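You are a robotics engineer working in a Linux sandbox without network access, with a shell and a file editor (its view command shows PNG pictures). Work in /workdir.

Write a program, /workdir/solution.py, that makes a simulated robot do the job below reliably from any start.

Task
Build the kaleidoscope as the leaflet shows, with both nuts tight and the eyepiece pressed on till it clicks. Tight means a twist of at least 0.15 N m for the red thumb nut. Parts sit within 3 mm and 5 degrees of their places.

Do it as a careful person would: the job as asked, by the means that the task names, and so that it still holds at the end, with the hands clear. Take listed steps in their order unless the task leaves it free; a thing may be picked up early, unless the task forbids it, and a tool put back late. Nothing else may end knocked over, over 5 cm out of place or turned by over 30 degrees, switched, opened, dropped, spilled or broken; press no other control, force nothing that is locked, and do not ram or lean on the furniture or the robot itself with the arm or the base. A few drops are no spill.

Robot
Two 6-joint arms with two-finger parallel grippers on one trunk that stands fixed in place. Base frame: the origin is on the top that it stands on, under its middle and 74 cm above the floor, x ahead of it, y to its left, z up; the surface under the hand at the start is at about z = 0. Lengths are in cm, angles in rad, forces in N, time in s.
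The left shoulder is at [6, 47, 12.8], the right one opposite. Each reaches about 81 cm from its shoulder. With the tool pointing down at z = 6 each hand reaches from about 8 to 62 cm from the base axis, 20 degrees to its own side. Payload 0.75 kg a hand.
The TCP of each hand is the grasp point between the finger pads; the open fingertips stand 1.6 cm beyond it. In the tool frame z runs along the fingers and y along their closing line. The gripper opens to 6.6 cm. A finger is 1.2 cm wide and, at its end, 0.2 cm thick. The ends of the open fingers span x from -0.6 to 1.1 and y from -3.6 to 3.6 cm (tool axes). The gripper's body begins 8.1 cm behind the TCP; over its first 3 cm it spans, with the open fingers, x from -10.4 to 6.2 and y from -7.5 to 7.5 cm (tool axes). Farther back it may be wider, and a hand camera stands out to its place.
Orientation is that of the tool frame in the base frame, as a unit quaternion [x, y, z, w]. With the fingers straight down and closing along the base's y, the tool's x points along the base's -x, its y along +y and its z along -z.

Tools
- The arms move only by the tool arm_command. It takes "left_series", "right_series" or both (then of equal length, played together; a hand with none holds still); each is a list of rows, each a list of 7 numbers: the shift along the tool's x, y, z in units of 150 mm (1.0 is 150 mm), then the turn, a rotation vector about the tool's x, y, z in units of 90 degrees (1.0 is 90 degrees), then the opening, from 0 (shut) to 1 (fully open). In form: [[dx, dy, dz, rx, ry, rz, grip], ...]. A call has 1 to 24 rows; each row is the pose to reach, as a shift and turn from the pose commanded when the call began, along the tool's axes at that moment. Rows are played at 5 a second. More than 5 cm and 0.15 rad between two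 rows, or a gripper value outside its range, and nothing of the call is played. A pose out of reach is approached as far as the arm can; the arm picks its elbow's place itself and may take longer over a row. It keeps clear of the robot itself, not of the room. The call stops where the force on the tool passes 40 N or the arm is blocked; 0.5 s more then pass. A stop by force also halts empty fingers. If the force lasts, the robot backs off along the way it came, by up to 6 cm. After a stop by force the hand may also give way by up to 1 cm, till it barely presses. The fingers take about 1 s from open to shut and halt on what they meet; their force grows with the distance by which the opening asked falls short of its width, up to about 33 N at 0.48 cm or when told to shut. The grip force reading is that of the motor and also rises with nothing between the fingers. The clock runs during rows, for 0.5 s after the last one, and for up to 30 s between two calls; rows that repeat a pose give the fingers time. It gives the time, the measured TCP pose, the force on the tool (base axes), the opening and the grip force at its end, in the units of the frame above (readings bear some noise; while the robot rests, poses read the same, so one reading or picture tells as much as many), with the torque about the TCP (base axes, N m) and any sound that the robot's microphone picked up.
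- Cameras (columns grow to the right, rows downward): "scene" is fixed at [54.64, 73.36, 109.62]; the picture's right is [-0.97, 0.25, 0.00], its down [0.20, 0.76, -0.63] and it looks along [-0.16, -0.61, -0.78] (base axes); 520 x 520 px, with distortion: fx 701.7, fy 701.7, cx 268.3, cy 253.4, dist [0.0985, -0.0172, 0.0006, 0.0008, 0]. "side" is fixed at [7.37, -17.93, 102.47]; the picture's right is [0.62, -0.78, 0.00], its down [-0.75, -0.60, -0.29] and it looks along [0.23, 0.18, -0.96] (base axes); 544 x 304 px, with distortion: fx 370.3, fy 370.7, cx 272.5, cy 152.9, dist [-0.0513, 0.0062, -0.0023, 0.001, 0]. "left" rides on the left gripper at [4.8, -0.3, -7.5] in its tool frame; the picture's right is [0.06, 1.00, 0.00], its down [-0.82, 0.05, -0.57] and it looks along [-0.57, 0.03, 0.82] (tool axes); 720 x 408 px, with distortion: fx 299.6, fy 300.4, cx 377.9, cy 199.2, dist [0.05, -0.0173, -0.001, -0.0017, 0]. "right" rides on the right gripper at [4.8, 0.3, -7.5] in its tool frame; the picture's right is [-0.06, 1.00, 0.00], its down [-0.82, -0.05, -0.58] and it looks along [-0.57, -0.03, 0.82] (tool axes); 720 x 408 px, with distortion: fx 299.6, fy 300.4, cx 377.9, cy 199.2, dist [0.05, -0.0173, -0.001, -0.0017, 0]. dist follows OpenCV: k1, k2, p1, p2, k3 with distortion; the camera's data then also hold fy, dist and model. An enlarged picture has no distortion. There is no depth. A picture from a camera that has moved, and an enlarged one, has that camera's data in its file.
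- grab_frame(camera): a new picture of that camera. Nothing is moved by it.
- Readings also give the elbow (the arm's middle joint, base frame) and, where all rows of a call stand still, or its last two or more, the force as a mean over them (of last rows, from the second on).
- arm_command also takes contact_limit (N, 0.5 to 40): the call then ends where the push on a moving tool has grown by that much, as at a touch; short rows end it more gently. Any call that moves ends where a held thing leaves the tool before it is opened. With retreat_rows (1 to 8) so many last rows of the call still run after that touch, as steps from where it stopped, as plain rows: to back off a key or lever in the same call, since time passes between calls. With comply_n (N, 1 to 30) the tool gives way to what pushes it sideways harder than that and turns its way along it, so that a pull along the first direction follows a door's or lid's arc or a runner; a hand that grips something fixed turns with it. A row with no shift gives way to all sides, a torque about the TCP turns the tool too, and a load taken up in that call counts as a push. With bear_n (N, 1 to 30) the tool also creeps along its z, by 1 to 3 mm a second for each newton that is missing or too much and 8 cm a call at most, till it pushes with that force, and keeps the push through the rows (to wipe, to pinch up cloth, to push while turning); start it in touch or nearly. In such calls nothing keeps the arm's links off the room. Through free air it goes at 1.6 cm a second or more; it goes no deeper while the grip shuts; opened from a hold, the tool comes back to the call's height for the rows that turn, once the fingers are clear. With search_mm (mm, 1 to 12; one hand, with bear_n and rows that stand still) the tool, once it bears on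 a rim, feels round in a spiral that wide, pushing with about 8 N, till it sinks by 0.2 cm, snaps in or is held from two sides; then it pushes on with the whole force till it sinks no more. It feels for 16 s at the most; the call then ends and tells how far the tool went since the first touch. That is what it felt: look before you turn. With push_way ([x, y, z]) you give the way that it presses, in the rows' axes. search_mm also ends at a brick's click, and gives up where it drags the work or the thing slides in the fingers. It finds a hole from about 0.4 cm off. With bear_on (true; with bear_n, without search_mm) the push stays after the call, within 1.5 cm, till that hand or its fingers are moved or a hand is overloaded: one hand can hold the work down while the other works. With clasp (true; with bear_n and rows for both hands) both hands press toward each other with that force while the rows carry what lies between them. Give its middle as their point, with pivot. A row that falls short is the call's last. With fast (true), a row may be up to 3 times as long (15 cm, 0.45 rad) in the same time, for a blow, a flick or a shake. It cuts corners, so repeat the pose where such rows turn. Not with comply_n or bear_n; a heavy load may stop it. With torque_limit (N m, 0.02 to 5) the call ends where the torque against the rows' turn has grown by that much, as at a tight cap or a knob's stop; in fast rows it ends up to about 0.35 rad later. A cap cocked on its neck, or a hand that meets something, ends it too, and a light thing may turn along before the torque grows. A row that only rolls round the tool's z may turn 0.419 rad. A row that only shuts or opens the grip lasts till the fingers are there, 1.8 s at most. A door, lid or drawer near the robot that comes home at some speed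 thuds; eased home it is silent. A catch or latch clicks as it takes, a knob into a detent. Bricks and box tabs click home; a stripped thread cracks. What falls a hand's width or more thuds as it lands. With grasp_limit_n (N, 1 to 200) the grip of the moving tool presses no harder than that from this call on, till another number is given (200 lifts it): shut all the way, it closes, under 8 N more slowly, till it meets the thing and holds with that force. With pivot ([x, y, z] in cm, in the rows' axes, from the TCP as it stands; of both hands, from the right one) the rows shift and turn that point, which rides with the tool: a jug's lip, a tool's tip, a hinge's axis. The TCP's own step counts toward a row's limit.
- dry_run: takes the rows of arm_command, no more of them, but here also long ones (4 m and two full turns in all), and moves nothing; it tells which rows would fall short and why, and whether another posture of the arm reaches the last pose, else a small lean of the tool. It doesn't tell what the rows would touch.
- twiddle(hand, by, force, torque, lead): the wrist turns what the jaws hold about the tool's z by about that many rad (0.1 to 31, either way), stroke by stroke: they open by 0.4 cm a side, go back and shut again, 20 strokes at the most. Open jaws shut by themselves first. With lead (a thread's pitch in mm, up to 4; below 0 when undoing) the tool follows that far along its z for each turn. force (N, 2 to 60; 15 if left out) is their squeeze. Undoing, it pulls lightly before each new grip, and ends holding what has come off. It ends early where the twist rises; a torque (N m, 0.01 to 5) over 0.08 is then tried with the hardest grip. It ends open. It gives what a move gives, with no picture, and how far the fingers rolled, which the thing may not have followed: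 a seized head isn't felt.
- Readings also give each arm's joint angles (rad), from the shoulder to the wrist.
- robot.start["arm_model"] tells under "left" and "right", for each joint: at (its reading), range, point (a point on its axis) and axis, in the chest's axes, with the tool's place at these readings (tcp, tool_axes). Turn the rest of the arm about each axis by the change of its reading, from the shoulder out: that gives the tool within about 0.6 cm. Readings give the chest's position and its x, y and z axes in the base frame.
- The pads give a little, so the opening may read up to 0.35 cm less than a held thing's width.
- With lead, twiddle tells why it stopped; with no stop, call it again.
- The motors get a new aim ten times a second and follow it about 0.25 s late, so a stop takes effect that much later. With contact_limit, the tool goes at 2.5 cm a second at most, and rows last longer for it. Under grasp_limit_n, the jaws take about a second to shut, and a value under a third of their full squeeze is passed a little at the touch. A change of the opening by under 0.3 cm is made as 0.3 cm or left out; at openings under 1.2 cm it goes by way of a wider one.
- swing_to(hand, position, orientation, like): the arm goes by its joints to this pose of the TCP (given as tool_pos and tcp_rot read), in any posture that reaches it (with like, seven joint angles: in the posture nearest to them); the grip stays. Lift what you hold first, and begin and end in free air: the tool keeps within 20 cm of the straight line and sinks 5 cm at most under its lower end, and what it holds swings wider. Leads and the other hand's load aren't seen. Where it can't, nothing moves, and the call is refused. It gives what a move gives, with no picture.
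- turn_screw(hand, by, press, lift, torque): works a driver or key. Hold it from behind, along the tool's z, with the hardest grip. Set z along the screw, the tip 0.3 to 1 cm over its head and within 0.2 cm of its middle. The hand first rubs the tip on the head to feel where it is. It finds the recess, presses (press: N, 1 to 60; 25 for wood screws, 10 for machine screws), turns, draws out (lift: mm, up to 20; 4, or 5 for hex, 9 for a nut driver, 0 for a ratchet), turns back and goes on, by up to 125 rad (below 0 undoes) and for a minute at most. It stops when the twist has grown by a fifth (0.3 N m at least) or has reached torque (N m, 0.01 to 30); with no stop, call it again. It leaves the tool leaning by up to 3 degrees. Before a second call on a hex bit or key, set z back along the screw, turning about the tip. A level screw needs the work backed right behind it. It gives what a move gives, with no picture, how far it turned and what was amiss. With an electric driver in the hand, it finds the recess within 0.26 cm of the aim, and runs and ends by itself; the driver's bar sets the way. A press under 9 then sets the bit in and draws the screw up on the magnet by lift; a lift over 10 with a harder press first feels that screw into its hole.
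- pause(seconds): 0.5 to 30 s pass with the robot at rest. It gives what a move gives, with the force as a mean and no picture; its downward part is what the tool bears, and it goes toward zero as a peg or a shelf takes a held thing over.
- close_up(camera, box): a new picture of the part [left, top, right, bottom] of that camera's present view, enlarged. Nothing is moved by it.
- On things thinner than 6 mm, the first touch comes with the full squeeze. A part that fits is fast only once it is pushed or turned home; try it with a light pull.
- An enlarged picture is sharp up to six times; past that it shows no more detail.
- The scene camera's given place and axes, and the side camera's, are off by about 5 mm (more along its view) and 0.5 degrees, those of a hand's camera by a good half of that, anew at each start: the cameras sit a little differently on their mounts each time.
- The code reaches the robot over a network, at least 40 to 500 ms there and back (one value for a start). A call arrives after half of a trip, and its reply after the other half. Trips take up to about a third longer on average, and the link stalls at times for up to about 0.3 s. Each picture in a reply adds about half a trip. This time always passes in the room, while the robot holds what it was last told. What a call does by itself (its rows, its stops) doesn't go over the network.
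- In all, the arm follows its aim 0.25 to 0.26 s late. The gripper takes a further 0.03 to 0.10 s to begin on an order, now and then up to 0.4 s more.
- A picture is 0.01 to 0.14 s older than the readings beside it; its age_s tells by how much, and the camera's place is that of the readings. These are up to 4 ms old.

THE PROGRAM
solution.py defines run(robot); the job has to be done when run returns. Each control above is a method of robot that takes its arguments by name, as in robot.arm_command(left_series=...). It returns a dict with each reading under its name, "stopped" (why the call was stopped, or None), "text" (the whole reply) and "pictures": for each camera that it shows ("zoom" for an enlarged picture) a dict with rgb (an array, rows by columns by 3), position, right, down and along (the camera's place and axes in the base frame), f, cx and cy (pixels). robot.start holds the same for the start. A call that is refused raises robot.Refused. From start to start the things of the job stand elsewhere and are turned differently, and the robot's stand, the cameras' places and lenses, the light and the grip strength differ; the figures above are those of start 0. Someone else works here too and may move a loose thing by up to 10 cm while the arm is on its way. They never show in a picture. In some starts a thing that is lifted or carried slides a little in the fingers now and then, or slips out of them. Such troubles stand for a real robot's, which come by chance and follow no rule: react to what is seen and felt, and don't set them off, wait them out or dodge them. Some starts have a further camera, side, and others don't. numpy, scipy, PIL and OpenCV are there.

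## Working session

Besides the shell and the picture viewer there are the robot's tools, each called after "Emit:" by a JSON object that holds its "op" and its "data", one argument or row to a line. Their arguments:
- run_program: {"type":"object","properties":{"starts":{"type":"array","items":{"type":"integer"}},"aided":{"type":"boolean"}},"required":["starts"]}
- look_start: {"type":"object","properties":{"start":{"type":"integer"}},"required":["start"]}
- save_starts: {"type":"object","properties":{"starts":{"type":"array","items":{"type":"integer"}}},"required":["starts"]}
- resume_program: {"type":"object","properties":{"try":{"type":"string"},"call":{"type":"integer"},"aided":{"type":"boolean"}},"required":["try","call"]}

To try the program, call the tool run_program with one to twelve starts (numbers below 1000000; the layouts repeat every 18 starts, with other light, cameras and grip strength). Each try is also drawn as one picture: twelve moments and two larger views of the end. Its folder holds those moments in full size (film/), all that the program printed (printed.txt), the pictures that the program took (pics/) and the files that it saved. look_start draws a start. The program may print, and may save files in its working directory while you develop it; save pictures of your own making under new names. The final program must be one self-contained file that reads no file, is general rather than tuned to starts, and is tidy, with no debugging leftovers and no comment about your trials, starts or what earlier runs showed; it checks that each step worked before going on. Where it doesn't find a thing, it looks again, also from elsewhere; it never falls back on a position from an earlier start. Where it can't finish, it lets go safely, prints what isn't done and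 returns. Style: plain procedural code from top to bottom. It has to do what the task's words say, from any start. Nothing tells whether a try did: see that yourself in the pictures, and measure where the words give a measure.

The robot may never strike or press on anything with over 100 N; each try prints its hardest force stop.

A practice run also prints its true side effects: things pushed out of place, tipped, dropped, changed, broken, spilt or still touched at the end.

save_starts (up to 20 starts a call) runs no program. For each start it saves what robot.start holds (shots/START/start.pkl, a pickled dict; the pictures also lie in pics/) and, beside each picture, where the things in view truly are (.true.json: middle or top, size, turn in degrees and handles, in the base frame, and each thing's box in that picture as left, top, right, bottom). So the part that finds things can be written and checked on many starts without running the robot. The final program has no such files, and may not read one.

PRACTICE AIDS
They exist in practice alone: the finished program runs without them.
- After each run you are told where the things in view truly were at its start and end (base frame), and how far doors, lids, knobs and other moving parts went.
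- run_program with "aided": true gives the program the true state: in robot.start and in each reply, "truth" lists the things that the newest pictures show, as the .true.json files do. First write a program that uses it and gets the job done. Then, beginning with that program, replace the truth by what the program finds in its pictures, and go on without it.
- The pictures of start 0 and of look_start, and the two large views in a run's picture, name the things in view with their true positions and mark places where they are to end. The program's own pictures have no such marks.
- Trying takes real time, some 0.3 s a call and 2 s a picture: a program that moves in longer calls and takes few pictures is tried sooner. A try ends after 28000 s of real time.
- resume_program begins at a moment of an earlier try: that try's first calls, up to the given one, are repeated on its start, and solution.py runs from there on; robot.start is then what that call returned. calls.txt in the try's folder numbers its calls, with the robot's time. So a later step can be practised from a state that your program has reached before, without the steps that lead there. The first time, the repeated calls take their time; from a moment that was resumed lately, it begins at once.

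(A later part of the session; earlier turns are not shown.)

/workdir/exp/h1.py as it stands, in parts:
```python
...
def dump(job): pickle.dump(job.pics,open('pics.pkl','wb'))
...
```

```bash
cd /workdir; cat src/55_find.py src/62_survey.py
```

```text
# ---------------------------------------------------------------- finding things

def grid(middle, half, pitch):
    """Rows and columns of points in a level plane."""
    x, y = np.broadcast_to(half, 2)
    return np.mgrid[-x:x:pitch, -y:y:pitch, 0:1][..., 0].transpose(1, 2, 0) + middle


def covered(view, bodies, stuffs=None):
    """The pixels of a still view that these bodies cover, or only their solids of the given stuffs."""
    mask = np.zeros((view.height, view.width), np.uint8)
    for shape, T in bodies:
        to_camera = inv(view.mount) @ T
        for solid in shape.solids:
            corners = apply(to_camera, solid.corners)
            front, back = corners[corners[:, 2] > 1][:, None], corners[corners[:, 2] <= 1]
            if len(front) and (stuffs is None or solid.stuff in stuffs) and (solid.planes @ inv(to_camera)[:, 3]).max() > 0:
                cuts = front + (back - front) * (1 - front[..., 2:]) / (back[:, 2:] - front[..., 2:])
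                outline = project(view, np.vstack([front[:, 0], cuts.reshape(-1, 3)]))
                cv2.fillConvexPoly(mask, cv2.convexHull(outline.round().astype(np.int32)), 1)
    return mask


def sampled(view, image, points):
    """The values of an image at points in space (rows by columns of them); zero outside the picture."""
    back = inv(view.mount).astype(np.float32)
    in_camera = points.astype(np.float32) @ back[:3, :3].T + back[:3, 3]
    return cv2.remap(image, project(view, in_camera).astype(np.float32), None, cv2.INTER_LINEAR)


def balance(job, view, whole):
    """Scales a still view's colours so that the felt, the least warm large surface before the robot, is grey."""
    spots, free = grid(MIDDLE + UP, 30, 1.5), view.free
    if "board" in job.poses:
        spots = apply(job.poses["board"], grid([-10, 0, BOARD_TOP], [14, 29], 1.0))
        free = free * (1 - covered(view, [(job.shapes["leaflet"], job.poses["leaflet"])]))
    colours = sampled(view, view.image, spots)[sampled(view, free, spots) > 0.99]
    colours = colours[(colours.min(1) > 60) & (colours[:, 0] > 0.87 * colours[:, 2])]
    if whole and len(colours) > 100:
        order = np.argsort(colours[:, 0] / colours[:, 2])
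        job.greys[view.camera] = np.median(colours[order[len(order) // 10:len(order) // 3]], axis=0)
    view.image *= FELT_LEVEL / job.greys.get(view.camera, FELT_LEVEL)


def stuff_maps(job, views, sought, stuff):
    """For each view: the likeness to a stuff and the weight of each pixel. Known things that look alike don't count."""
    known = [(job.shapes[n], job.poses[n]) for n in job.poses if n in job.shapes and n not in sought]
    maps = []
    for view in views:
        taken = covered(view, known, (stuff, PAPER, ORANGE))
        weight = view.free * (1 - cv2.dilate(taken, np.ones((5, 5))))
        maps.append(np.dstack([likeness(view.image, stuff) * weight, weight]))
    return maps


def evidence(views, maps, points):
    """The mean likeness of points in space, over the views that show them."""
    sums = sum(sampled(view, values, points) for view, values in zip(views, maps))
    return sums[..., 0] / (sums[..., 1] + 1.5)


def shell_points(shape, stuff, rng):
    """Points in bands inside and outside the solids of this stuff, with weights that make a contrast of the two."""
    solids = [solid for solid in shape.solids if solid.stuff == stuff]
    corners = np.vstack([solid.corners for solid in solids])
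    extent = np.ptp(corners, axis=0)
    band, flat = max(0.1 * extent[0], 0.7), extent[2] < 0.25 * extent[0]
    margin = band * np.array([1, 1, not flat])
    points = rng.uniform(corners.min(0) - margin, corners.max(0) + margin, (6000, 3))
    sides = [solid.planes[np.abs(solid.planes[:, 2]) < (0.99 if flat else 2)] for solid in solids]
    depth = np.min([(points @ planes[:, :3].T + planes[:, 3]).max(1) for planes in sides], axis=0)
    inner, outer = points[(depth < 0) & (depth > -band)][:150], points[(depth > 0) & (depth < band)][:150]
    return np.vstack([inner, outer]), np.concatenate([np.full(len(inner), 1 / len(inner)), np.full(len(outer), -1 / len(outer))])


def resting_turns(name):
    if name in ("board", "foot", "arm"):
        return [turn_z(heading * DEG) for heading in (range(-45, 46, 5) if name == "board" else range(0, 360, 10))]
    lying = [turn_z(heading * DEG) @ turn_y(np.pi / 2) for heading in range(0, 360, 45 if name in SMALL else 15)]
    return [np.eye(3)] if "wheel" in name else [np.eye(3), turn_y(np.pi)] + lying


def rough_poses(job, views, maps, name, shell, cells, pitch, lifts):
    """Tries a body in each of its resting turns on each cell of a grid, and gives the best of these poses."""
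    shape, (points, weights) = job.shapes[name], shell
    ground = ground_at(job, cells) if name in PARTS else np.full(cells.shape[:2], BOARD_TOP * (name == "foot"))
    reach = int(np.linalg.norm(points, axis=1).max() / pitch) + 2
    layers, found = {}, []
    for R, lift in product(resting_turns(name), lifts):
        height = lift - (shape.cloud @ R[2]).min() * (name in PARTS)
        score = np.zeros(cells.shape[:2], np.float32)
        for (i, j, k), weight in zip(np.round((points @ R.T + UP * height) / pitch).astype(int), weights):
            if k not in layers:
                layers[k] = np.pad(evidence(views, maps, cells + (ground + k * pitch)[..., None] * UP), reach, mode="edge")
            score += weight * layers[k][reach + i:reach + i + score.shape[0], reach + j:reach + j + score.shape[1]]
        peaks = np.argwhere((score == cv2.dilate(score, np.ones((7, 7)))) & (score > 0.03))
        found += [(score[i, j], frame(R, cells[i, j] + UP * (ground[i, j] + height))) for i, j in peaks]
    return sorted(found, key=lambda item: -item[0])


def middle_of(job, name, T):
    return apply(T, UP * job.shapes[name].cloud[:, 2].max() / 2)


def fit_loose(job, views, name, T):
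    """Fits a loose part's edges to still views, each of which may be a little off. Gives the pose, the match and the length seen."""
    views = [SimpleNamespace(**{**vars(view), "holder": k}) for k, view in enumerate(views)]
    about = frame(T[:3, :3].T, middle_of(job, name, np.eye(4)))
    ties = [tie(name, "base", T, [12, 12, 20], [0.6, 0.6, 0.3], about)] + [tie(view.holder, "base", np.eye(4), 0.01, 0.08) for view in views]
    poses = {**job.poses, name: T, **{view.holder: np.eye(4) for view in views}}
    fit = adjust(poses, job.shapes, [(view, name) for view in views], ties, 0.35)
    return (fit.poses[name], *match(fit, name))


def best_views(views, point, count):
    """The views that show a point largest."""
    scales = [view.f / size(point - view.mount[:3, 3]) * sampled(view, view.free, point[None, None])[0, 0] for view in views]
    return [views[k] for k in np.argsort(scales)[::-1][:count] if scales[k] > 0]


def find_fixture(job, views, name):
    """Finds the foot, with all that is seated on it, or the board with its leaflet. Tells whether it is clearly seen."""
    if name == "board":
        shape, stuff, slack, riders = slab_shape(), FELT, 2.5, {"leaflet": np.eye(4)}
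    else:
        shape, stuff, slack = job.shapes[name], WALNUT, 0.8
        riders = {n: inv(job.poses[name]) @ job.poses[n] for n in job.seats}
    maps = stuff_maps(job, views, [name, *riders], stuff)
    rough = rough_poses(job, views, maps, name, shell_points(shape, stuff, job.rng), grid(MIDDLE, 70, 1.0), 1.0, [0])
    best, found = CLEAR, None
    for T in [T for _, T in rough[:16]] + [job.poses[n] for n in job.poses if n == name]:
        poses = {**job.poses, name: T, **{n: T @ relative for n, relative in riders.items()}}
        ties = [tie(name, "base", T, [0.1, 0.1, 6], [3, 3, 0.1])] + [tie(n, name, relative, 0.3, 0.1) for n, relative in riders.items()]
        fit = adjust(poses, job.shapes, [(view, n) for view in best_views(views, T[:3, 3], 5) for n in (name, *riders)], ties, slack)
        score = np.mean([match(fit, n)[0] for n in (name, *riders) if n in ("board", "leaflet", "foot")])
        if score > best:
            best, found = score, levelled(fit.poses[name], T[2, 3])
    if found is not None:
        job.poses.update({name: found, **{n: found @ relative for n, relative in riders.items()}})
    return found is not None


def likely_places(job, views, name, cells, lifts):
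    """The poses in which a part suits the colours and edges of these views best, one for each place, the best first."""
    stuff = PARTS[name].stuff
    rough = rough_poses(job, views, stuff_maps(job, views, [name], stuff), name, shell_points(job.shapes[name], stuff, job.rng),
                        cells, 0.5, lifts)
    places = [(np.inf, job.poses["board"] @ frame(None, [*HOLDERS[0][3], BOARD_TOP]))] if name == "prism" else []
    while rough and len(places) < 8:
        point = middle_of(job, name, rough[0][1])
        near = [size(middle_of(job, name, T) - point) < 2.5 for _, T in rough]
        here, rough = [r for r, n in zip(rough, near) if n], [r for r, n in zip(rough, near) if not n]
        showing = best_views(views, point, 6)
        fit = max((fit_loose(job, showing, name, T) for _, T in here[:3]), key=lambda f: f[1])
        places.append((here[0][0] * (fit[1] - 0.35) * min(len(showing), 5), fit[0]))
    return [T for merit, T in sorted(places, key=lambda place: -place[0]) if merit > 0]


def best_pose(job, views, name, T):
    """Tries a part in all the turns that it can have about this pose. Gives the best pose and its match."""
    if name in SMALL:
        turns = resting_turns(name) + [turn_z(k * np.pi / 2) @ turn_y(0.45) for k in range(4)]
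    elif "wheel" in name:
        turns = [T[:3, :3], np.eye(3)] + [turn_z(k * np.pi / 2) @ turn_y(0.15) for k in range(4)]
    else:
        flip = turn_z(np.pi) if name == "arm" else turn_y(np.pi)
        turns = [T[:3, :3] @ R @ turn_z(k * 30 * DEG) for R in (np.eye(3), flip) for k in range(4 if name == "prism" else 1)]
    starts = [frame(R, middle_of(job, name, T) - middle_of(job, name, frame(R))) for R in turns]
    for count in (3, 1):
        fits = sorted((fit_loose(job, views, name, start) for start in starts), key=lambda fit: (0.4 - fit[1]) * fit[2])
        starts = [fit[0] for fit in fits[:count]]
    return fits[0][0], fits[0][1] * min(fits[0][2] / 20, 1)


# ---------------------------------------------------------------- looking round

MIDDLE, TABLE = np.array([30.0, -5.0, 0.0]), (38, 60)


def clear_the_view(job, attempt):
    """Takes the hands up and aside, differently at each attempt, and measures where their cameras sit."""
    for hand, arm in job.arms.items():
        regain_command(job, hand)
        side, arm.opening = np.sign(arm.shoulder[1]), FULL_GAP
        goal = frame(tool_turn(-side * (1 - 0.15 * attempt)), [27 - 4 * attempt, (40 - 8 * attempt) * side, 27 + 3 * attempt])
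        follow(job, hand, joint_line(arm.joints, readings_for(arm, goal)))
        fit_mount(job, hand)


def viewpoints(job, hand, targets, margin):
    """Free postures from which the hand's camera looks at one of the targets."""
    arm, tree, rng, found = job.arms[hand], obstacles(job, hand), job.rng, []
    for _ in range(2500):
        T = looking_pose(job, hand, rng.choice(targets), rng.uniform(-np.pi, np.pi), rng.uniform(20, 80) * DEG,
                         rng.uniform(24, 34), rng.normal(0, 0.25))
        q = joints_for(arm, T)
        if T[2, 3] > 18 and abs(T[1, 3]) < 55 and abs(q[5]) < 2.6 and strain(arm, q) < 1.6 and room_at(job, hand, tree, q, margin, HIGH) >= margin:
            found.append(q)
            if len(found) == 70:
                break
    return found


def calibrate_arms(job):
    """Each hand looks at the foot from the postures that tell most about its joints' errors. Tells whether the sightings agree."""
    records, expected = [], job.poses["foot"]
    for hand, arm in job.arms.items():
        choice = viewpoints(job, hand, [apply(job.poses["foot"], UP * 4)], 5)
        for _ in range(min(11, len(choice))):
            normal, misfits = calibrate(job, records, expected)
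            while max(misfits, default=0) > 4.5:
                records.pop(misfits.argmax())
                normal, misfits = calibrate(job, records, expected)
            count = sum(record[0] == hand for record in records)
            if count >= 5:
                break
            spread = np.linalg.inv(normal)
            gains = [np.linalg.slogdet(POSE_NOISE + slopes @ spread @ slopes.T)[1] - 0.5 * np.abs(q - arm.joints).max()
                     for q in choice for slopes in [calibration_slopes(job, hand, q)]]
            if travel(job, hand, true_pose(arm, choice.pop(int(np.argmax(gains)))), 4):
                records += filter(None, [foot_record(job, hand, 4.0 if count < 2 else 1.5)])
        stand_by(job, [hand])
    misfits = calibrate(job, records, expected)[1]
    return all(sum(record[0] == hand for record in records) >= 4 for hand in HANDS) and misfits.max() < 6


def still_view(job, camera, points=None, margin=0.0):
    """A picture, whole or of these points, that is placed in the base frame and stays of use after the hand has moved on."""
    view = full_view(job, camera) if points is None else close_view(job, camera, points, margin)
    view.holder, view.mount = "base", job.poses[camera] @ view.mount
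    view.free = 1 - cv2.dilate(covered(view, view.blockers), np.ones((9, 9))).astype(np.float32)
    balance(job, view, points is None)
    return view


def sighting_gain(job, hand, q, cells):
    """What a picture from this posture would tell about the place of a thing in each cell."""
    arm, neighbour = job.arms[hand], job.arms[other(hand)]
    camera = true_pose(arm, q) @ job.mounts[hand]
    x, y, z = apply(inv(camera), cells).T
    bodies = arm_bodies(arm, q, FULL_GAP)[:1] + arm_bodies(neighbour, neighbour.joints, neighbour.gap)[:2]
    bodies += [(job.shapes[name], job.poses[name]) for name in job.poses if name in job.shapes]
    seen = (np.abs(x) < z) & (np.abs(y) < 0.58 * z) & ~hidden(cells, camera[:3, 3], bodies)
    rays = unit(cells - camera[:3, 3])
    return (np.eye(3) - rays[:, :, None] * rays[:, None]) * (seen * (30 / np.maximum(z, 20)) ** 2)[:, None, None]


def look_round(job, cells, count, closely=None):
    """Pictures from every camera, and from the count postures of the free hands that show most of the cells.

    They are whole pictures, or enlarged ones of the points given as closely.
    """
    hands, options = [hand for hand in HANDS if not job.arms[hand].load], []
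    stand_by(job)
    for hand in hands:
        options += [(hand, q, sighting_gain(job, hand, q, cells)) for q in viewpoints(job, hand, cells, 3)]
    views = [still_view(job, camera, closely) for camera in job.mounts if closely is None or in_view(job, camera, closely.mean(0))]
    known, chosen = 0.15 * np.eye(3) + sum(sighting_gain(job, hand, job.arms[hand].joints, cells) for hand in HANDS), []
    for _ in range(min(count, len(options))):
        chosen.append(options.pop(int(np.argmax([np.linalg.slogdet(known + gain)[1].sum() for _, _, gain in options]))))
        known = known + chosen[-1][2]
    for hand in hands:
        arm, postures = job.arms[hand], [q for h, q, _ in chosen if h == hand]
        while postures:
            postures.sort(key=lambda q: -len(joint_line(arm.joints, q)))
            if travel(job, hand, true_pose(arm, postures.pop()), 2.5):
                views.append(still_view(job, hand, closely))
        stand_by(job, [hand])
    return views


def cells_round(job, around, radius):
    """Points over the table, within radius of a point, that a hand can reach."""
    cells = np.array(list(product(np.arange(2, 68, 4.0), np.arange(-66, 56, 4.0), [2.0])))
    reach = np.array([np.linalg.norm((cells - arm.shoulder)[:, :2], axis=1) for arm in job.arms.values()]).min(0)
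    cells = cells[(reach > 12) & (reach < 70)]
    distances = np.linalg.norm((cells - around)[:, :2], axis=1)
    return cells[distances < radius + distances.min()]


def find_station(job):
    """Finds the board and the foot, in the first of the cameras that shows both clearly."""
    for attempt in range(3):
        clear_the_view(job, attempt)
        for camera in sorted(job.mounts, key=lambda c: c in HANDS):
            views = [still_view(job, camera)]
            if find_fixture(job, views, "foot") and find_fixture(job, views, "board"):
                return True
            for name in ("foot", "board", "leaflet"):
                job.poses.pop(name, None)
    return False


def aim_camera(job, view):
    """Corrects a fixed camera's pose, and that of its still view, by the foot, the board and the leaflet."""
    loose = SimpleNamespace(**{**vars(view), "holder": view.camera, "mount": np.eye(4)})
    poses, given = dict(job.poses), job.poses[view.camera]
    poses[view.camera] = shifted(given, -best_shift(loose, "foot", poses, job.shapes, 4)[0])
    sightings = [(loose, name) for name in ("foot", "board", "leaflet")]
    fit = adjust(poses, job.shapes, sightings, [tie(view.camera, "base", given, 0.6, [0.6, 0.6, 1])], 0.5)
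    if match(fit, "foot")[0] > SEEN:
        view.mount = job.poses[view.camera] = fit.poses[view.camera]


def survey(job):
    """Finds the board and the foot, measures the arms against them, and gives pictures of the whole table."""
    for _ in range(3):
        if find_station(job) and calibrate_arms(job):
            views = look_round(job, cells_round(job, MIDDLE, 70), 8)
            if find_fixture(job, [view for view in views if view.camera in HANDS], "board"):
                for view in views:
                    if view.camera not in HANDS:
                        aim_camera(job, view)
                return views
    return None


def find_at(job, name, places):
    """Looks closely at the first of these places, in doubt from more sides, till the part is clearly seen at one of them."""
    cube = box_corners([-1] * 3, [1] * 3)
    for T in places[:5]:
        for count, needed in ((2, CLEAR + 0.02), (4, CLEAR), (5, CLEAR - 0.05)):
            middle = middle_of(job, name, T)
            radius = np.linalg.norm(apply(T, job.shapes[name].cloud) - middle, axis=1).max() + 0.3
            T, score = best_pose(job, look_round(job, middle + 0.7 * cube, count, middle + radius * cube), name, T)
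            if score > needed:
                job.poses[name] = T @ frame(turn_y(np.pi), UP * 1.8) if name == "spacer" and T[2, 2] < 0 else T
                return True
            if score < SEEN + 0.03:
                break
    return False


def search_for(job, name):
    """Looks for a part in its seat, round the place where it was last, all over the table and on top of other things."""
    last = job.last_seen.get(name, MIDDLE) * [1, 1, 0]
    if PARTS[name].host in ("foot", *job.seats) and size((last - seat_of(job, name)[:3, 3])[:2]) < 2:
        if find_foot_again(job) and find_at(job, name, [seat_of(job, name)]):
            return True
    for middle, half, count, lifts in ((last, (16, 16), 3, (0, 2.6)), (MIDDLE, TABLE, 8, (0,)),
                                       (last, (16, 16), 4, (0, 1.4, 2.6, 5, 7, 10.6)), (MIDDLE, TABLE, 8, (0, 1.4))):
        views = look_round(job, cells_round(job, middle, max(half)), count)
        if find_at(job, name, likely_places(job, views, name, grid(middle, half, 0.5), lifts)):
            return True
    return False


def find_foot_again(job):
    return any(find_fixture(job, look_round(job, cells_round(job, job.poses["foot"][:3, 3], 12), count), "foot") for count in (2, 5))
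```

```bash
cd /workdir; cat src/60_plan.py
```

```text
# ---------------------------------------------------------------- keeping clear of things

LIFT, HIGH = 3.5, 13.0
BACK = frame(None, [0, 0, -4.0])


def points_of(job, name):
    return apply(job.poses[name], job.shapes[name].cloud)


def ground_at(job, points, margin=0.0):
    on_board = (np.abs(apply(inv(job.poses["board"]), points)[..., :2]) < np.array([25, 30]) + margin).all(-1)
    return np.where(on_board, BOARD_TOP, 0.0)


def obstacles(job, hand, name=None, pose=None):
    """Points on all that this hand has to keep clear of, with the part called name at the given pose."""
    poses = {**job.poses, name: pose}
    arm, neighbour = job.arms[hand], job.arms[other(hand)]
    bodies = [(job.shapes[n], poses[n]) for n in poses if n in job.shapes and (n != arm.load or n == name)]
    bodies += arm_bodies(neighbour, neighbour.joints, neighbour.gap) + [TRUNK]
    round_stand = [ring_points(11.5, z, 45, arm.shoulder[:2]) for z in np.arange(0.5, 24, 1.6)]
    return cKDTree(np.vstack([apply(T, shape.cloud) for shape, T in bodies] + round_stand))


def clearances(job, tree, shape, T, enough, floor=0.0):
    """How far each solid of a body is from the obstacles, the ground, the height floor and a wall behind the board, up to enough."""
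    rooms, back, wall = [], inv(T), job.poses["board"][0] @ [25, 0, 0, 1]
    for solid in shape.solids:
        corners = apply(T, solid.corners)
        room = min(enough, wall - corners[:, 0].max())
        if corners[:, 2].min() - enough < max(BOARD_TOP, floor):
            room = min(room, (corners[:, 2] - np.maximum(ground_at(job, corners, 0.4), floor)).min())
        near = tree.query_ball_point(apply(T, solid.middle), solid.radius + enough, return_sorted=False)
        if near:
            room = min(room, (apply(back, tree.data[near]) @ solid.planes[:, :3].T + solid.planes[:, 3]).max(1).min())
        rooms.append(room)
    return np.array(rooms)


def room_at(job, hand, tree, q, enough, floor=0.0):
    arm = job.arms[hand]
    if joint_room(arm, q) < 0.06 or q[4] < 0.12:
        return -np.inf
    T = true_pose(arm, q)
    room = clearances(job, tree, hand_shape(round(max(arm.gap, arm.opening), 1)), T, enough, floor).min()
    return min(room, clearances(job, tree, job.shapes[arm.load], T @ arm.load_pose, enough).min()) if arm.load else room


def raised(arm, T, shift):
    q = readings_for(arm, shifted(T, shift))
    return q + max(0.25 - q[2], 0) * np.array([0, -0.5, 1, 0, -0.5, 0])


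def travel(job, hand, goal, margin=1.6):
    """Goes to a pose by a free way: low with a load, else over all that may stand unseen. Tells whether it got there."""
    arm = job.arms[hand]
    regain_command(job, hand)
    tree, first, last = obstacles(job, hand), arm.joints, readings_for(arm, goal)
    near_first, near_last = (room_at(job, hand, tree, q, margin) - 0.3 for q in (first, last))
    shifts = ((0, 0, 0), (0, 0, 3), (0, 0, 7), (0, 0, 12), (0, 0, 18), (6, 0, 13), (-7, 0, 13))
    rises = sorted(product(shifts, shifts, (0, 0.25, 0.6)), key=lambda r: np.abs(r[0]).sum() + 0.8 * np.abs(r[1]).sum() + 30 * r[2])
    wishes = [(margin, HIGH)] * (not arm.load and size((goal - job.poses[hand])[:2, 3]) > 4) + [(margin, 0), (margin / 2.5, 0)]
    for (wanted, floor), (rise, descent, arch) in product(wishes, rises):
        a, b = raised(arm, job.poses[hand], rise), raised(arm, goal, descent)
        if max(any(rise) * np.abs(a - first).max(), any(descent) * np.abs(b - last).max()) > 1.2:
            continue
        top = (a + b) / 2 - [0, arch, 0, 0, 0, 0]
        across = joint_line(a, top) + joint_line(top, b) if arch else joint_line(a, b)
        up = joint_line(first, a) + [a] if any(rise) else []
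        down = [b] + joint_line(b, last) if any(descent) else []
        legs = (([a] + across[::-1], wanted, floor), (up, near_first, 0), (down, near_last, 0))
        if all(room_at(job, hand, tree, q, wanted, low) >= min(needed, wanted) for leg, needed, low in legs for q in leg):
            return not follow(job, hand, up + across + down)["stopped"] and apart(job.poses[hand], goal) < 3
    return False


# ---------------------------------------------------------------- choosing grips

def new_grip(pose, width, cost, spares=(1.7, 0.8), least=0.15):
    """The tool's pose in a part's frame, the width gripped, the spare openings to choose from and the least room for a finger."""
    return SimpleNamespace(pose=pose, width=width, cost=cost, spares=spares, least=least)


def grips(name):
    """The firm grips of a part, and the awkward ones, by its very top or from end to end, that get it out of a tight place."""
    spec, firm, awkward = PARTS[name], [], []
    leans = range(-45, 46, 15) if "wheel" in name or name == "arm" else range(-150, 151, 15)
    for side, lean in product((0, 180) if name == "arm" else (0,), leans):
        R = tool_turn(side * DEG, lean * DEG)
        T = frame(R, [spec.hold_x, 0, spec.holds[abs(lean) > 90]] - R @ PAD)
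        firm.append(new_grip(T, spec.width, abs(lean) / 60))
        if lean % 90 == 0:
            awkward.append(new_grip(T @ frame(None, -UP * 0.25), spec.width, 4, (0.8, 0.3), 0))
        if lean == 0 and name in SMALL:
            awkward += [new_grip(T @ frame(None, [x, 0, spec.holds[0] - 1.85]), spec.width, 4, (0.3,), -0.08) for x in (-0.45, 0.45)]
    if name in SMALL and name != "eyepiece":
        for sign in (-1, 1):
            R = np.array([[0, 0, 1], [sign, 0, 0], [0, sign, 0]])
            awkward.append(new_grip(frame(R, UP * 0.9 - R @ PAD), 1.85, 2))
    return firm, awkward


def presses(height):
    """How the lowest edges of the fingertips can stand at this height on a part's axis, in the form of its grips."""
    result = []
    for lean in range(-45, 46, 15):
        R = tool_turn(0, lean * DEG)
        T = frame(R, UP * height - R @ [0.4 + 0.5 * np.sign(lean), 0, TIP])
        result.append(new_grip(T, 2.0, abs(lean) / 20, (0,)))
    return result


def crowding(job, tree, grip, opening, stations):
    """The cost of what is near the hand at these poses; the fingers may come nearer than the rest of it."""
    shape = hand_shape(opening)
    fingers = np.isin(np.arange(len(shape.solids)), (0, 2))
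    rooms = np.full(len(fingers), 1.5)
    for T in stations:
        rooms = np.minimum(rooms, clearances(job, tree, shape, T, 1.5))
        if (rooms < np.where(fingers, grip.least, 0.25)).any():
            return np.inf
    return np.where(fingers, 0.25 * np.maximum(1 / (rooms + 0.15 - grip.least) - 1.6, 0), 1 / rooms.clip(0.2) - 1 / 1.5).sum()


def ways_to_hold(job, name, pose, rise, choice):
    """For each hand and grip that can hold a part at this pose: the best spin about the part's axis, opening and cost.

    The more tries with this part have failed, the more chance has a say, so that the next try differs.
    """
    ways = {}
    for hand, arm in job.arms.items():
        tree = obstacles(job, hand, name, pose)
        for k, grip in enumerate(choice):
            options, chance = [], job.rng.uniform(0, 0.4 * job.failures)
            for spin in [0.0] if name == "arm" else np.arange(24) * 15 * DEG:
                T = pose @ frame(turn_z(spin)) @ grip.pose
                cameras = apply(T, [[6.2, 0, -7], [-9.8, 0, -9.8]])
                if T[2, 2] < 0.05 and abs(T[2, 1]) < 0.6 and cameras[:, 2].min() > 0.5:
                    stations = [T, T @ BACK, shifted(T, UP * rise)]
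                    postures = [joints_for(arm, S) for S in stations]
                    if np.ptp(postures, axis=0).max() < 1:
                        low_over_table = any(point[2] < 4 and ground_at(job, point) == 0 for point in cameras)
                        cost = max(strain(arm, q) for q in postures) + 2 * abs(T[2, 1]) + 2 * low_over_table
                        cost += chance + job.rng.uniform(0, 0.4 * job.failures)
                        stations += [shifted(T, UP * rise * share) for share in (0.25, 0.6)]
                        options += [(cost + 0.7 * n, spin, spare, stations) for n, spare in enumerate(grip.spares)]
            best = np.inf
            for cost, spin, spare, stations in sorted(options, key=lambda option: option[0]):
                if cost < best - 0.2:
                    opening = min(round(grip.width + spare, 1), FULL_GAP)
                    cost += crowding(job, tree, grip, opening, stations)
                    if cost < best:
                        best, ways[hand, k] = cost, SimpleNamespace(cost=cost, spin=spin, opening=opening, grip=grip)
    return ways


def way_as_held(job, hand, pose, rise):
    """How a hand can have its load at this pose, just as it holds it now; None if it can't, or if the load has slipped out."""
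    arm = job.arms[hand]
    held = new_grip(inv(arm.load_pose), arm.load_width, 0, least=0)
    return ways_to_hold(job, arm.load, pose, rise, [held]).get((hand, 0)) if grips_it(job, hand) else None


def best_move(picks, stops):
    """The cheapest way to take a part in one grip from where it is to one of the stops."""
    moves = [SimpleNamespace(cost=pick.cost + pick.grip.cost + stop.ways[key].cost + stop.to_go, hand=key[0], place=stop.place,
                             grip=frame(turn_z(pick.spin)) @ pick.grip.pose, spin=stop.ways[key].spin - pick.spin,
                             width=pick.grip.width, opening=pick.opening, release=max(stop.ways[key].opening, pick.grip.width + 0.8))
             for stop in stops for key, pick in picks.items() if key in stop.ways]
    return min(moves, key=lambda move: move.cost, default=None)


def free_spots(job, name, count):
    """Level places for a part, on the board or before it, clear of all else and handy for both arms."""
    cells = grid([30, 0, 0], [20, 30], 2.0).reshape(-1, 3)
    cells = cells[np.abs(apply(inv(job.poses["board"]), cells)[:, 1]) < 26]
    radius = np.linalg.norm(job.shapes[name].cloud[:, :2], axis=1).max()
    radius = max(radius, job.shapes[name].cloud[:, 2].max() / 2) + 1.5
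    cells[:, 2] = ground_at(job, cells, radius)
    cells = cells[cells[:, 2] == ground_at(job, cells, -radius)]
    things = np.vstack([points_of(job, n) for n in job.poses if n in job.shapes and n != name] + [TRUNK[0].cloud])
    room = cKDTree(things[things[:, 2] < 14, :2]).query(cells[:, :2])[0] - radius
    farthest = np.max([np.linalg.norm((cells - arm.shoulder)[:, :2], axis=1) for arm in job.arms.values()], axis=0)
    merit = np.where(room > 0, np.minimum(room, 6) - 0.4 * np.maximum(farthest - 54, 0) + cells[:, 2], -np.inf)
    spots = []
    while len(spots) < count and merit.max() > -np.inf:
        spots.append(cells[merit.argmax()])
        merit[np.linalg.norm(cells - spots[-1], axis=1) < 10] = -np.inf
    return spots


def spare_places(job, name):
    """Groups of poses in which a part can be left for a while: upright, lying and upside down."""
    spots, cloud = free_spots(job, name, 5), job.shapes[name].cloud
    radius, height = np.linalg.norm(cloud[:, :2], axis=1).max(), cloud[:, 2].max()
    upright = [frame(turn_z(k * np.pi / 2), spot) for spot in spots for k in range(4 if name == "arm" else 1)]
    lying = [[frame(turn_z(k * np.pi / 4) @ turn_y(np.pi / 2), spot + UP * radius) @ frame(None, -UP * height / 2) for k in range(8)]
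             for spot in spots[:3]]
    upside_down = [frame(turn_y(np.pi), spot + UP * height) for spot in spots]
    return [upright] if "wheel" in name or name == "arm" else [upright, *lying, upside_down]


def seat_of(job, name):
    return job.poses[PARTS[name].host] @ PARTS[name].seat


def lift_for(job, name):
    """How far a part has to go straight up to come free."""
    x, y, height = (inv(seat_of(job, name)) @ job.poses[name])[:3, 3]
    return max(LIFT, PARTS[name].entry + 1.7 - height) if np.hypot(x, y) < 1 else LIFT


def plan_move(job, name, tight=False):
    """The next move of a part: to its seat if one grip does that, else to a place from where it can be taken further."""
    spec, (firm, awkward) = PARTS[name], grips(name)
    choice = firm + awkward * tight
    picks = ways_to_hold(job, name, job.poses[name], lift_for(job, name), choice)
    puts = ways_to_hold(job, name, shifted(seat_of(job, name), UP * spec.short), spec.entry + 1.5, firm)
    stops = [SimpleNamespace(place=None, ways=puts, to_go=0.0)]
    move = best_move(picks, stops)
    if picks and puts and (not move or move.cost > 6):
        for places in spare_places(job, name):
            for place in places:
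                ways = ways_to_hold(job, name, place, LIFT, choice)
                onward = best_move(ways, stops)
                if onward:
                    stops.append(SimpleNamespace(place=place, ways=ways, to_go=onward.cost + 1))
            move = best_move(picks, stops)
            if move and move.cost < 10:
                break
    return move if move or tight else plan_move(job, name, True)
```

```bash
cd /workdir; cp -r src /tmp/src_ctx10a; awk 'length>120 {print FILENAME":"FNR":"length}' src/*.py | sed 's/src\///' | tr '\n' ' '; which black yapf autopep8 ruff
cat > /tmp/w.py <<'E'
import glob,io,tokenize,ast
W=120
def wrap(lines):
    src=''.join(lines)
    toks=list(tokenize.generate_tokens(io.StringIO(src).readline))
    stack=[];cands={}
    for i,t in enumerate(toks):
        if t.type==tokenize.OP and t.string in '([{': stack.append(t)
        elif t.type==tokenize.OP and t.string in ')]}': stack.pop()
        if stack and len(lines[t.start[0]-1].rstrip('\n'))>W:
            ind=stack[-1].end[1]
            if t.string==',' : cands.setdefault(t.start[0],[]).append((len(stack),1,toks[i+1].start[1],ind))
            if t.type==tokenize.NAME and t.string in('for','if'): cands.setdefault(t.start[0],[]).append((len(stack),0 if t.string=='for' else .5,t.start[1],ind))
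    left=[]
    for n in range(len(lines),0,-1):
        l=lines[n-1].rstrip('\n')
        if len(l)>W:
            ok=[c for c in cands.get(n,[]) if len(l[:c[2]].rstrip())<=W and c[3]+len(l[c[2]:])<=W and c[0]==1 and c[3]<=50 and l[c[2]:].strip() and c[2]>c[3]+8]
            if ok:
                c=min(ok,key=lambda c:(c[1],abs(c[2]-100)))
                lines[n-1]=l[:c[2]].rstrip()+'\n'+' '*c[3]+l[c[2]:]+'\n'
            else: left.append(l)
    return lines,left
for f in sorted(glob.glob('src/*.py')):
    L=open(f).readlines(); a=ast.dump(ast.parse(''.join(L))); L,left=wrap(L); assert ast.dump(ast.parse(''.join(L)))==a
    open(f,'w').write(''.join(L))
    for l in left[::-1]: print(f[4:6],l)
E
python3 /tmp/w.py; diff -r /tmp/src_ctx10a src | grep '^>' 
```

```text
20_solids.py:61:125 20_solids.py:82:121 25_shapes.py:22:139 25_shapes.py:25:142 25_shapes.py:27:143 25_shapes.py:28:140 25_shapes.py:105:139 25_shapes.py:134:126 25_shapes.py:161:126 30_vision.py:38:129 30_vision.py:71:127 30_vision.py:83:134 40_arm.py:26:138 40_arm.py:49:131 40_arm.py:73:139 45_moves.py:30:121 45_moves.py:82:127 45_moves.py:96:129 50_look.py:33:144 50_look.py:78:135 50_look.py:101:121 50_look.py:106:130 50_look.py:108:131 55_find.py:19:124 55_find.py:75:129 55_find.py:96:123 55_find.py:108:133 55_find.py:111:141 55_find.py:119:125 55_find.py:124:121 55_find.py:135:136 55_find.py:136:133 55_find.py:148:128 55_find.py:169:125 60_plan.py:29:133 60_plan.py:58:121 60_plan.py:64:132 60_plan.py:65:127 60_plan.py:75:122 60_plan.py:83:130 60_plan.py:88:127 60_plan.py:98:133 60_plan.py:125:126 60_plan.py:161:127 60_plan.py:169:127 60_plan.py:171:133 60_plan.py:200:133 60_plan.py:217:121 62_survey.py:13:126 62_survey.py:25:147 62_survey.py:33:131 62_survey.py:56:125 62_survey.py:85:131 62_survey.py:147:125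 62_survey.py:163:121 62_survey.py:177:133 70_work.py:11:125 70_work.py:38:129 70_work.py:64:126 70_work.py:126:124 70_work.py:140:126 70_work.py:212:123 70_work.py:256:126 70_work.py:329:124 20             shape.cloud = np.vstack([shape.cloud, ring_points(radius, z0 + (z1 - z0) * share, int(radius * 12) + 3, at)])
25     add_solid(shape, np.array([[x, y, z] for y in (-2.4, 2.4) for x, z in ((-9.8, -9.8), (-11, -12.5), (-7.5, -14.5), (-3, -14), (-2.3, -8))]))
25     shape.cloud = np.vstack([((solid.corners + solid.corners[:, None]) / 2)[np.triu_indices(len(solid.corners))] for solid in shape.solids])
25         shape.cloud = np.vstack([shape.cloud] + rims + [ring_points(radius, top, 40, at) for radius in np.arange(inner + 0.1, outer, 0.1)])
25         "tube": lathe_shape([(0, 0), (1.66, 0), (1.77, 0.1), (1.77, 3.2), (2.19, 3.2), (2.19, 3.8), (1.79, 3.8), (1.79, 10.8),
40     return np.array([waist, pitch, bend, np.arctan2(W[1, 2], W[0, 2]), np.arccos(np.clip(W[2, 2], -1, 1)), np.arctan2(W[2, 1], -W[2, 0])])
40     arm.limits = np.sort(q[:, None] + signs[:, None] * (np.array(model["range"]) - np.array(model["at"])[:, None])[moving], axis=1)
45     """Plays steps (turn and shift) from the commanded pose, and keeps track of the pose that is commanded afterwards."""
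45     """Glides to a pose and corrects the tool till this point of it is there. Gives up, and tells so, where it is held back."""
50     pixels = np.clip(raw_pixels(job, camera, (np.asarray(points)[:, None] + box_corners([-margin] * 3, [margin] * 3)).reshape(-1, 3)), 0, limit)
50     of_arm = np.concatenate([np.array([1.2, 0.5, 1.2, 3, 2, 3]) * DEG, [0.25 * DEG] * 3, [0.08] * 3, [0.3 * DEG] * 3, [0.3, 0.3, 0.2]])
50     """Measures where the hand is against the foot, which may be radius off its expected place; None if it isn't seen."""
50         fits.append(adjust(adjust(poses, job.shapes, [(view, "foot")], ties, 0.7).poses, job.shapes, [(view, "foot")], ties, 0.15))
55             if len(front) and (stuffs is None or solid.stuff in stuffs) and (solid.planes @ inv(to_camera)[:, 3]).max() > 0:
55     return np.vstack([inner, outer]), np.concatenate([np.full(len(inner), 1 / len(inner)), np.full(len(outer), -1 / len(outer))])
55     """Fits a loose part's edges to still views, each of which may be a little off. Gives the pose, the match and the length seen."""
55     ties = [tie(name, "base", T, [12, 12, 20], [0.6, 0.6, 0.3], about)] + [tie(view.holder, "base", np.eye(4), 0.01, 0.08) for view in views]
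55     """Finds the foot, with all that is seated on it, or the board with its leaflet. Tells whether it is clearly seen."""
55         ties = [tie(name, "base", T, [0.1, 0.1, 6], [3, 3, 0.1])] + [tie(n, name, relative, 0.3, 0.1) for n, relative in riders.items()]
60     """How far each solid of a body is from the obstacles, the ground, the height floor and a wall behind the board, up to enough."""
60     """Goes to a pose by a free way: low with a load, else over all that may stand unseen. Tells whether it got there."""
60     wishes = [(margin, HIGH)] * (not arm.load and size((goal - job.poses[hand])[:2, 3]) > 4) + [(margin, 0), (margin / 2.5, 0)]
60     """The tool's pose in a part's frame, the width gripped, the spare openings to choose from and the least room for a finger."""
60     """The firm grips of a part, and the awkward ones, by its very top or from end to end, that get it out of a tight place."""
60     """How a hand can have its load at this pose, just as it holds it now; None if it can't, or if the load has slipped out."""
60     moves = [SimpleNamespace(cost=pick.cost + pick.grip.cost + stop.ways[key].cost + stop.to_go, hand=key[0], place=stop.place,
60                              width=pick.grip.width, opening=pick.opening, release=max(stop.ways[key].opening, pick.grip.width + 0.8))
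60     lying = [[frame(turn_z(k * np.pi / 4) @ turn_y(np.pi / 2), spot + UP * radius) @ frame(None, -UP * height / 2) for k in range(8)]
60     """The next move of a part: to its seat if one grip does that, else to a place from where it can be taken further."""
62         if T[2, 3] > 18 and abs(T[1, 3]) < 55 and abs(q[5]) < 2.6 and strain(arm, q) < 1.6 and room_at(job, hand, tree, q, margin, HIGH) >= margin:
62     """Each hand looks at the foot from the postures that tell most about its joints' errors. Tells whether the sightings agree."""
62     """A picture, whole or of these points, that is placed in the base frame and stays of use after the hand has moved on."""
62     """Looks closely at the first of these places, in doubt from more sides, till the part is clearly seen at one of them."""
62     """Looks for a part in its seat, round the place where it was last, all over the table and on top of other things."""
70     """A part's seat at the height and the turn last seen, but straight and centred, so that errors of looks don't add up."""
70     """Takes a watching hand to where its camera adds most to what it sees of these bodies now. Tells whether it got there."""
70         if size(goal[:3, 3] - job.poses[hand][:3, 3]) > 4 and travel(job, hand, goal) and job.arms[hand].opening < FULL_GAP:
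70     """Whether a part, as last seen, stands straight in its seat or on its thread; if it is held, whether it may be let go."""
70     """Lowers the held part in short steps, with a feel for the way in if it catches. Tells whether it is seen to be in."""
70     """Presses on the held nut and turns it in small steps. Tells whether the wrist comes to bear the twist of a tight one."""
>     lattice = np.stack(np.meshgrid(*[np.linspace(a, b, int((b - a) / spacing) + 2) for a, b in bounds.T]),
>                        -1).reshape(-1, 3)
>         root = [[x, side * (gap / 2 + y), z]
>                 for x, z in ((2.0, -3.7), (2.55, -4.9), (2.5, -5.6), (2.25, -8.2), (-2.2, -8.2), (-2.9, -5.6))
>     for low, high in (([-2.3, -7.5, -10.8], [2.3, 7.5, -8.0]), ([-3.2, -3.6, -22], [3.2, 3.6, -10.8]),
>                       ([2.3, -1.4, -9.8], [6.2, 1.4, -7.0])):
> FINDING_ORDER = ("orange wheel", "blue wheel", "arm", "tube", "axle nut", "post nut", "eyepiece",
>                  "prism", "spacer", "mirror")
>         maps = cv2.initUndistortRectifyMap(given, np.asarray(picture["dist"], float), None, plain,
>                                            (width, height), cv2.CV_32FC1)
>     return SimpleNamespace(view=view, name=name, points=rows[:, :3], pixels=pixels, normal=normal,
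>                            scale=view.f / points[:, 2],
>     colours = cv2.remap(samples.view.image, spots.reshape(len(spots), -1, 2), None, cv2.INTER_LINEAR,
>                         borderMode=cv2.BORDER_REPLICATE)
>     for start, end, half_width in ((wrist, elbow, 3.5), (arm.shoulder, elbow, 3), (ground, arm.shoulder, 6.5),
>                                    (ground, ground + UP, 9.5)):
>         arm.drift = np.clip(arm.drift + 0.35 * (arm.joints - np.clip(before, rest - slack, rest + slack)),
>                             -1.5 * DEG, 1.5 * DEG)
>         poses = {**job.poses,
>                  "foot": shifted(foot, best_shift(view, "foot", {**job.poses, "foot": foot}, job.shapes, radius)[0])}
>                 layers[k] = np.pad(evidence(views, maps, cells + (ground + k * pitch)[..., None] * UP),
>                                    reach, mode="edge")
>     scales = [view.f / size(point - view.mount[:3, 3]) * sampled(view, view.free, point[None, None])[0, 0]
>               for view in views]
>         fit = adjust(poses, job.shapes, [(view, n) for view in best_views(views, T[:3, 3], 5) for n in (name, *riders)],
>                      ties, slack)
>     rough = rough_poses(job, views, stuff_maps(job, views, [name], stuff), name,
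>                         shell_points(job.shapes[name], stuff, job.rng),
>         turns = [T[:3, :3] @ R @ turn_z(k * 30 * DEG) for R in (np.eye(3), flip)
>                  for k in range(4 if name == "prism" else 1)]
>     rises = sorted(product(shifts, shifts, (0, 0.25, 0.6)),
>                    key=lambda r: np.abs(r[0]).sum() + 0.8 * np.abs(r[1]).sum() + 30 * r[2])
>         if all(room_at(job, hand, tree, q, wanted, low) >= min(needed, wanted) for leg, needed, low in legs
>                for q in leg):
>             awkward += [new_grip(T @ frame(None, [x, 0, spec.holds[0] - 1.85]), spec.width, 4, (0.3,), -0.08)
>                         for x in (-0.45, 0.45)]
>     return np.where(fingers, 0.25 * np.maximum(1 / (rooms + 0.15 - grip.least) - 1.6, 0),
>                     1 / rooms.clip(0.2) - 1 / 1.5).sum()
>         goal = frame(tool_turn(-side * (1 - 0.15 * attempt)),
>                      [27 - 4 * attempt, (40 - 8 * attempt) * side, 27 + 3 * attempt])
>     views = [still_view(job, camera, closely)
>              for camera in job.mounts if closely is None or in_view(job, camera, closely.mean(0))]
>     return any(find_fixture(job, look_round(job, cells_round(job, job.poses["foot"][:3, 3], 12), count), "foot")
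>                for count in (2, 5))
>         return [frame(job.seats[name][:3, :3], spec.seat[:3, 3] + UP * height)
>                 for height in np.arange(0, spec.entry + 0.4, 0.4)]
>             if follow(job, hand, [readings_for(arm, shifted(goal, UP * -0.5))],
>                       push=-UP * force)["stopped"] or job.clicked:which: no black in (/usr/local/sbin:/usr/local/bin:/usr/sbin:/usr/bin:/sbin:/bin)
which: no yapf in (/usr/local/sbin:/usr/local/bin:/usr/sbin:/usr/bin:/sbin:/bin)
which: no autopep8 in (/usr/local/sbin:/usr/local/bin:/usr/sbin:/usr/bin:/sbin:/bin)
which: no ruff in (/usr/local/sbin:/usr/local/bin:/usr/sbin:/usr/bin:/sbin:/bin)
```

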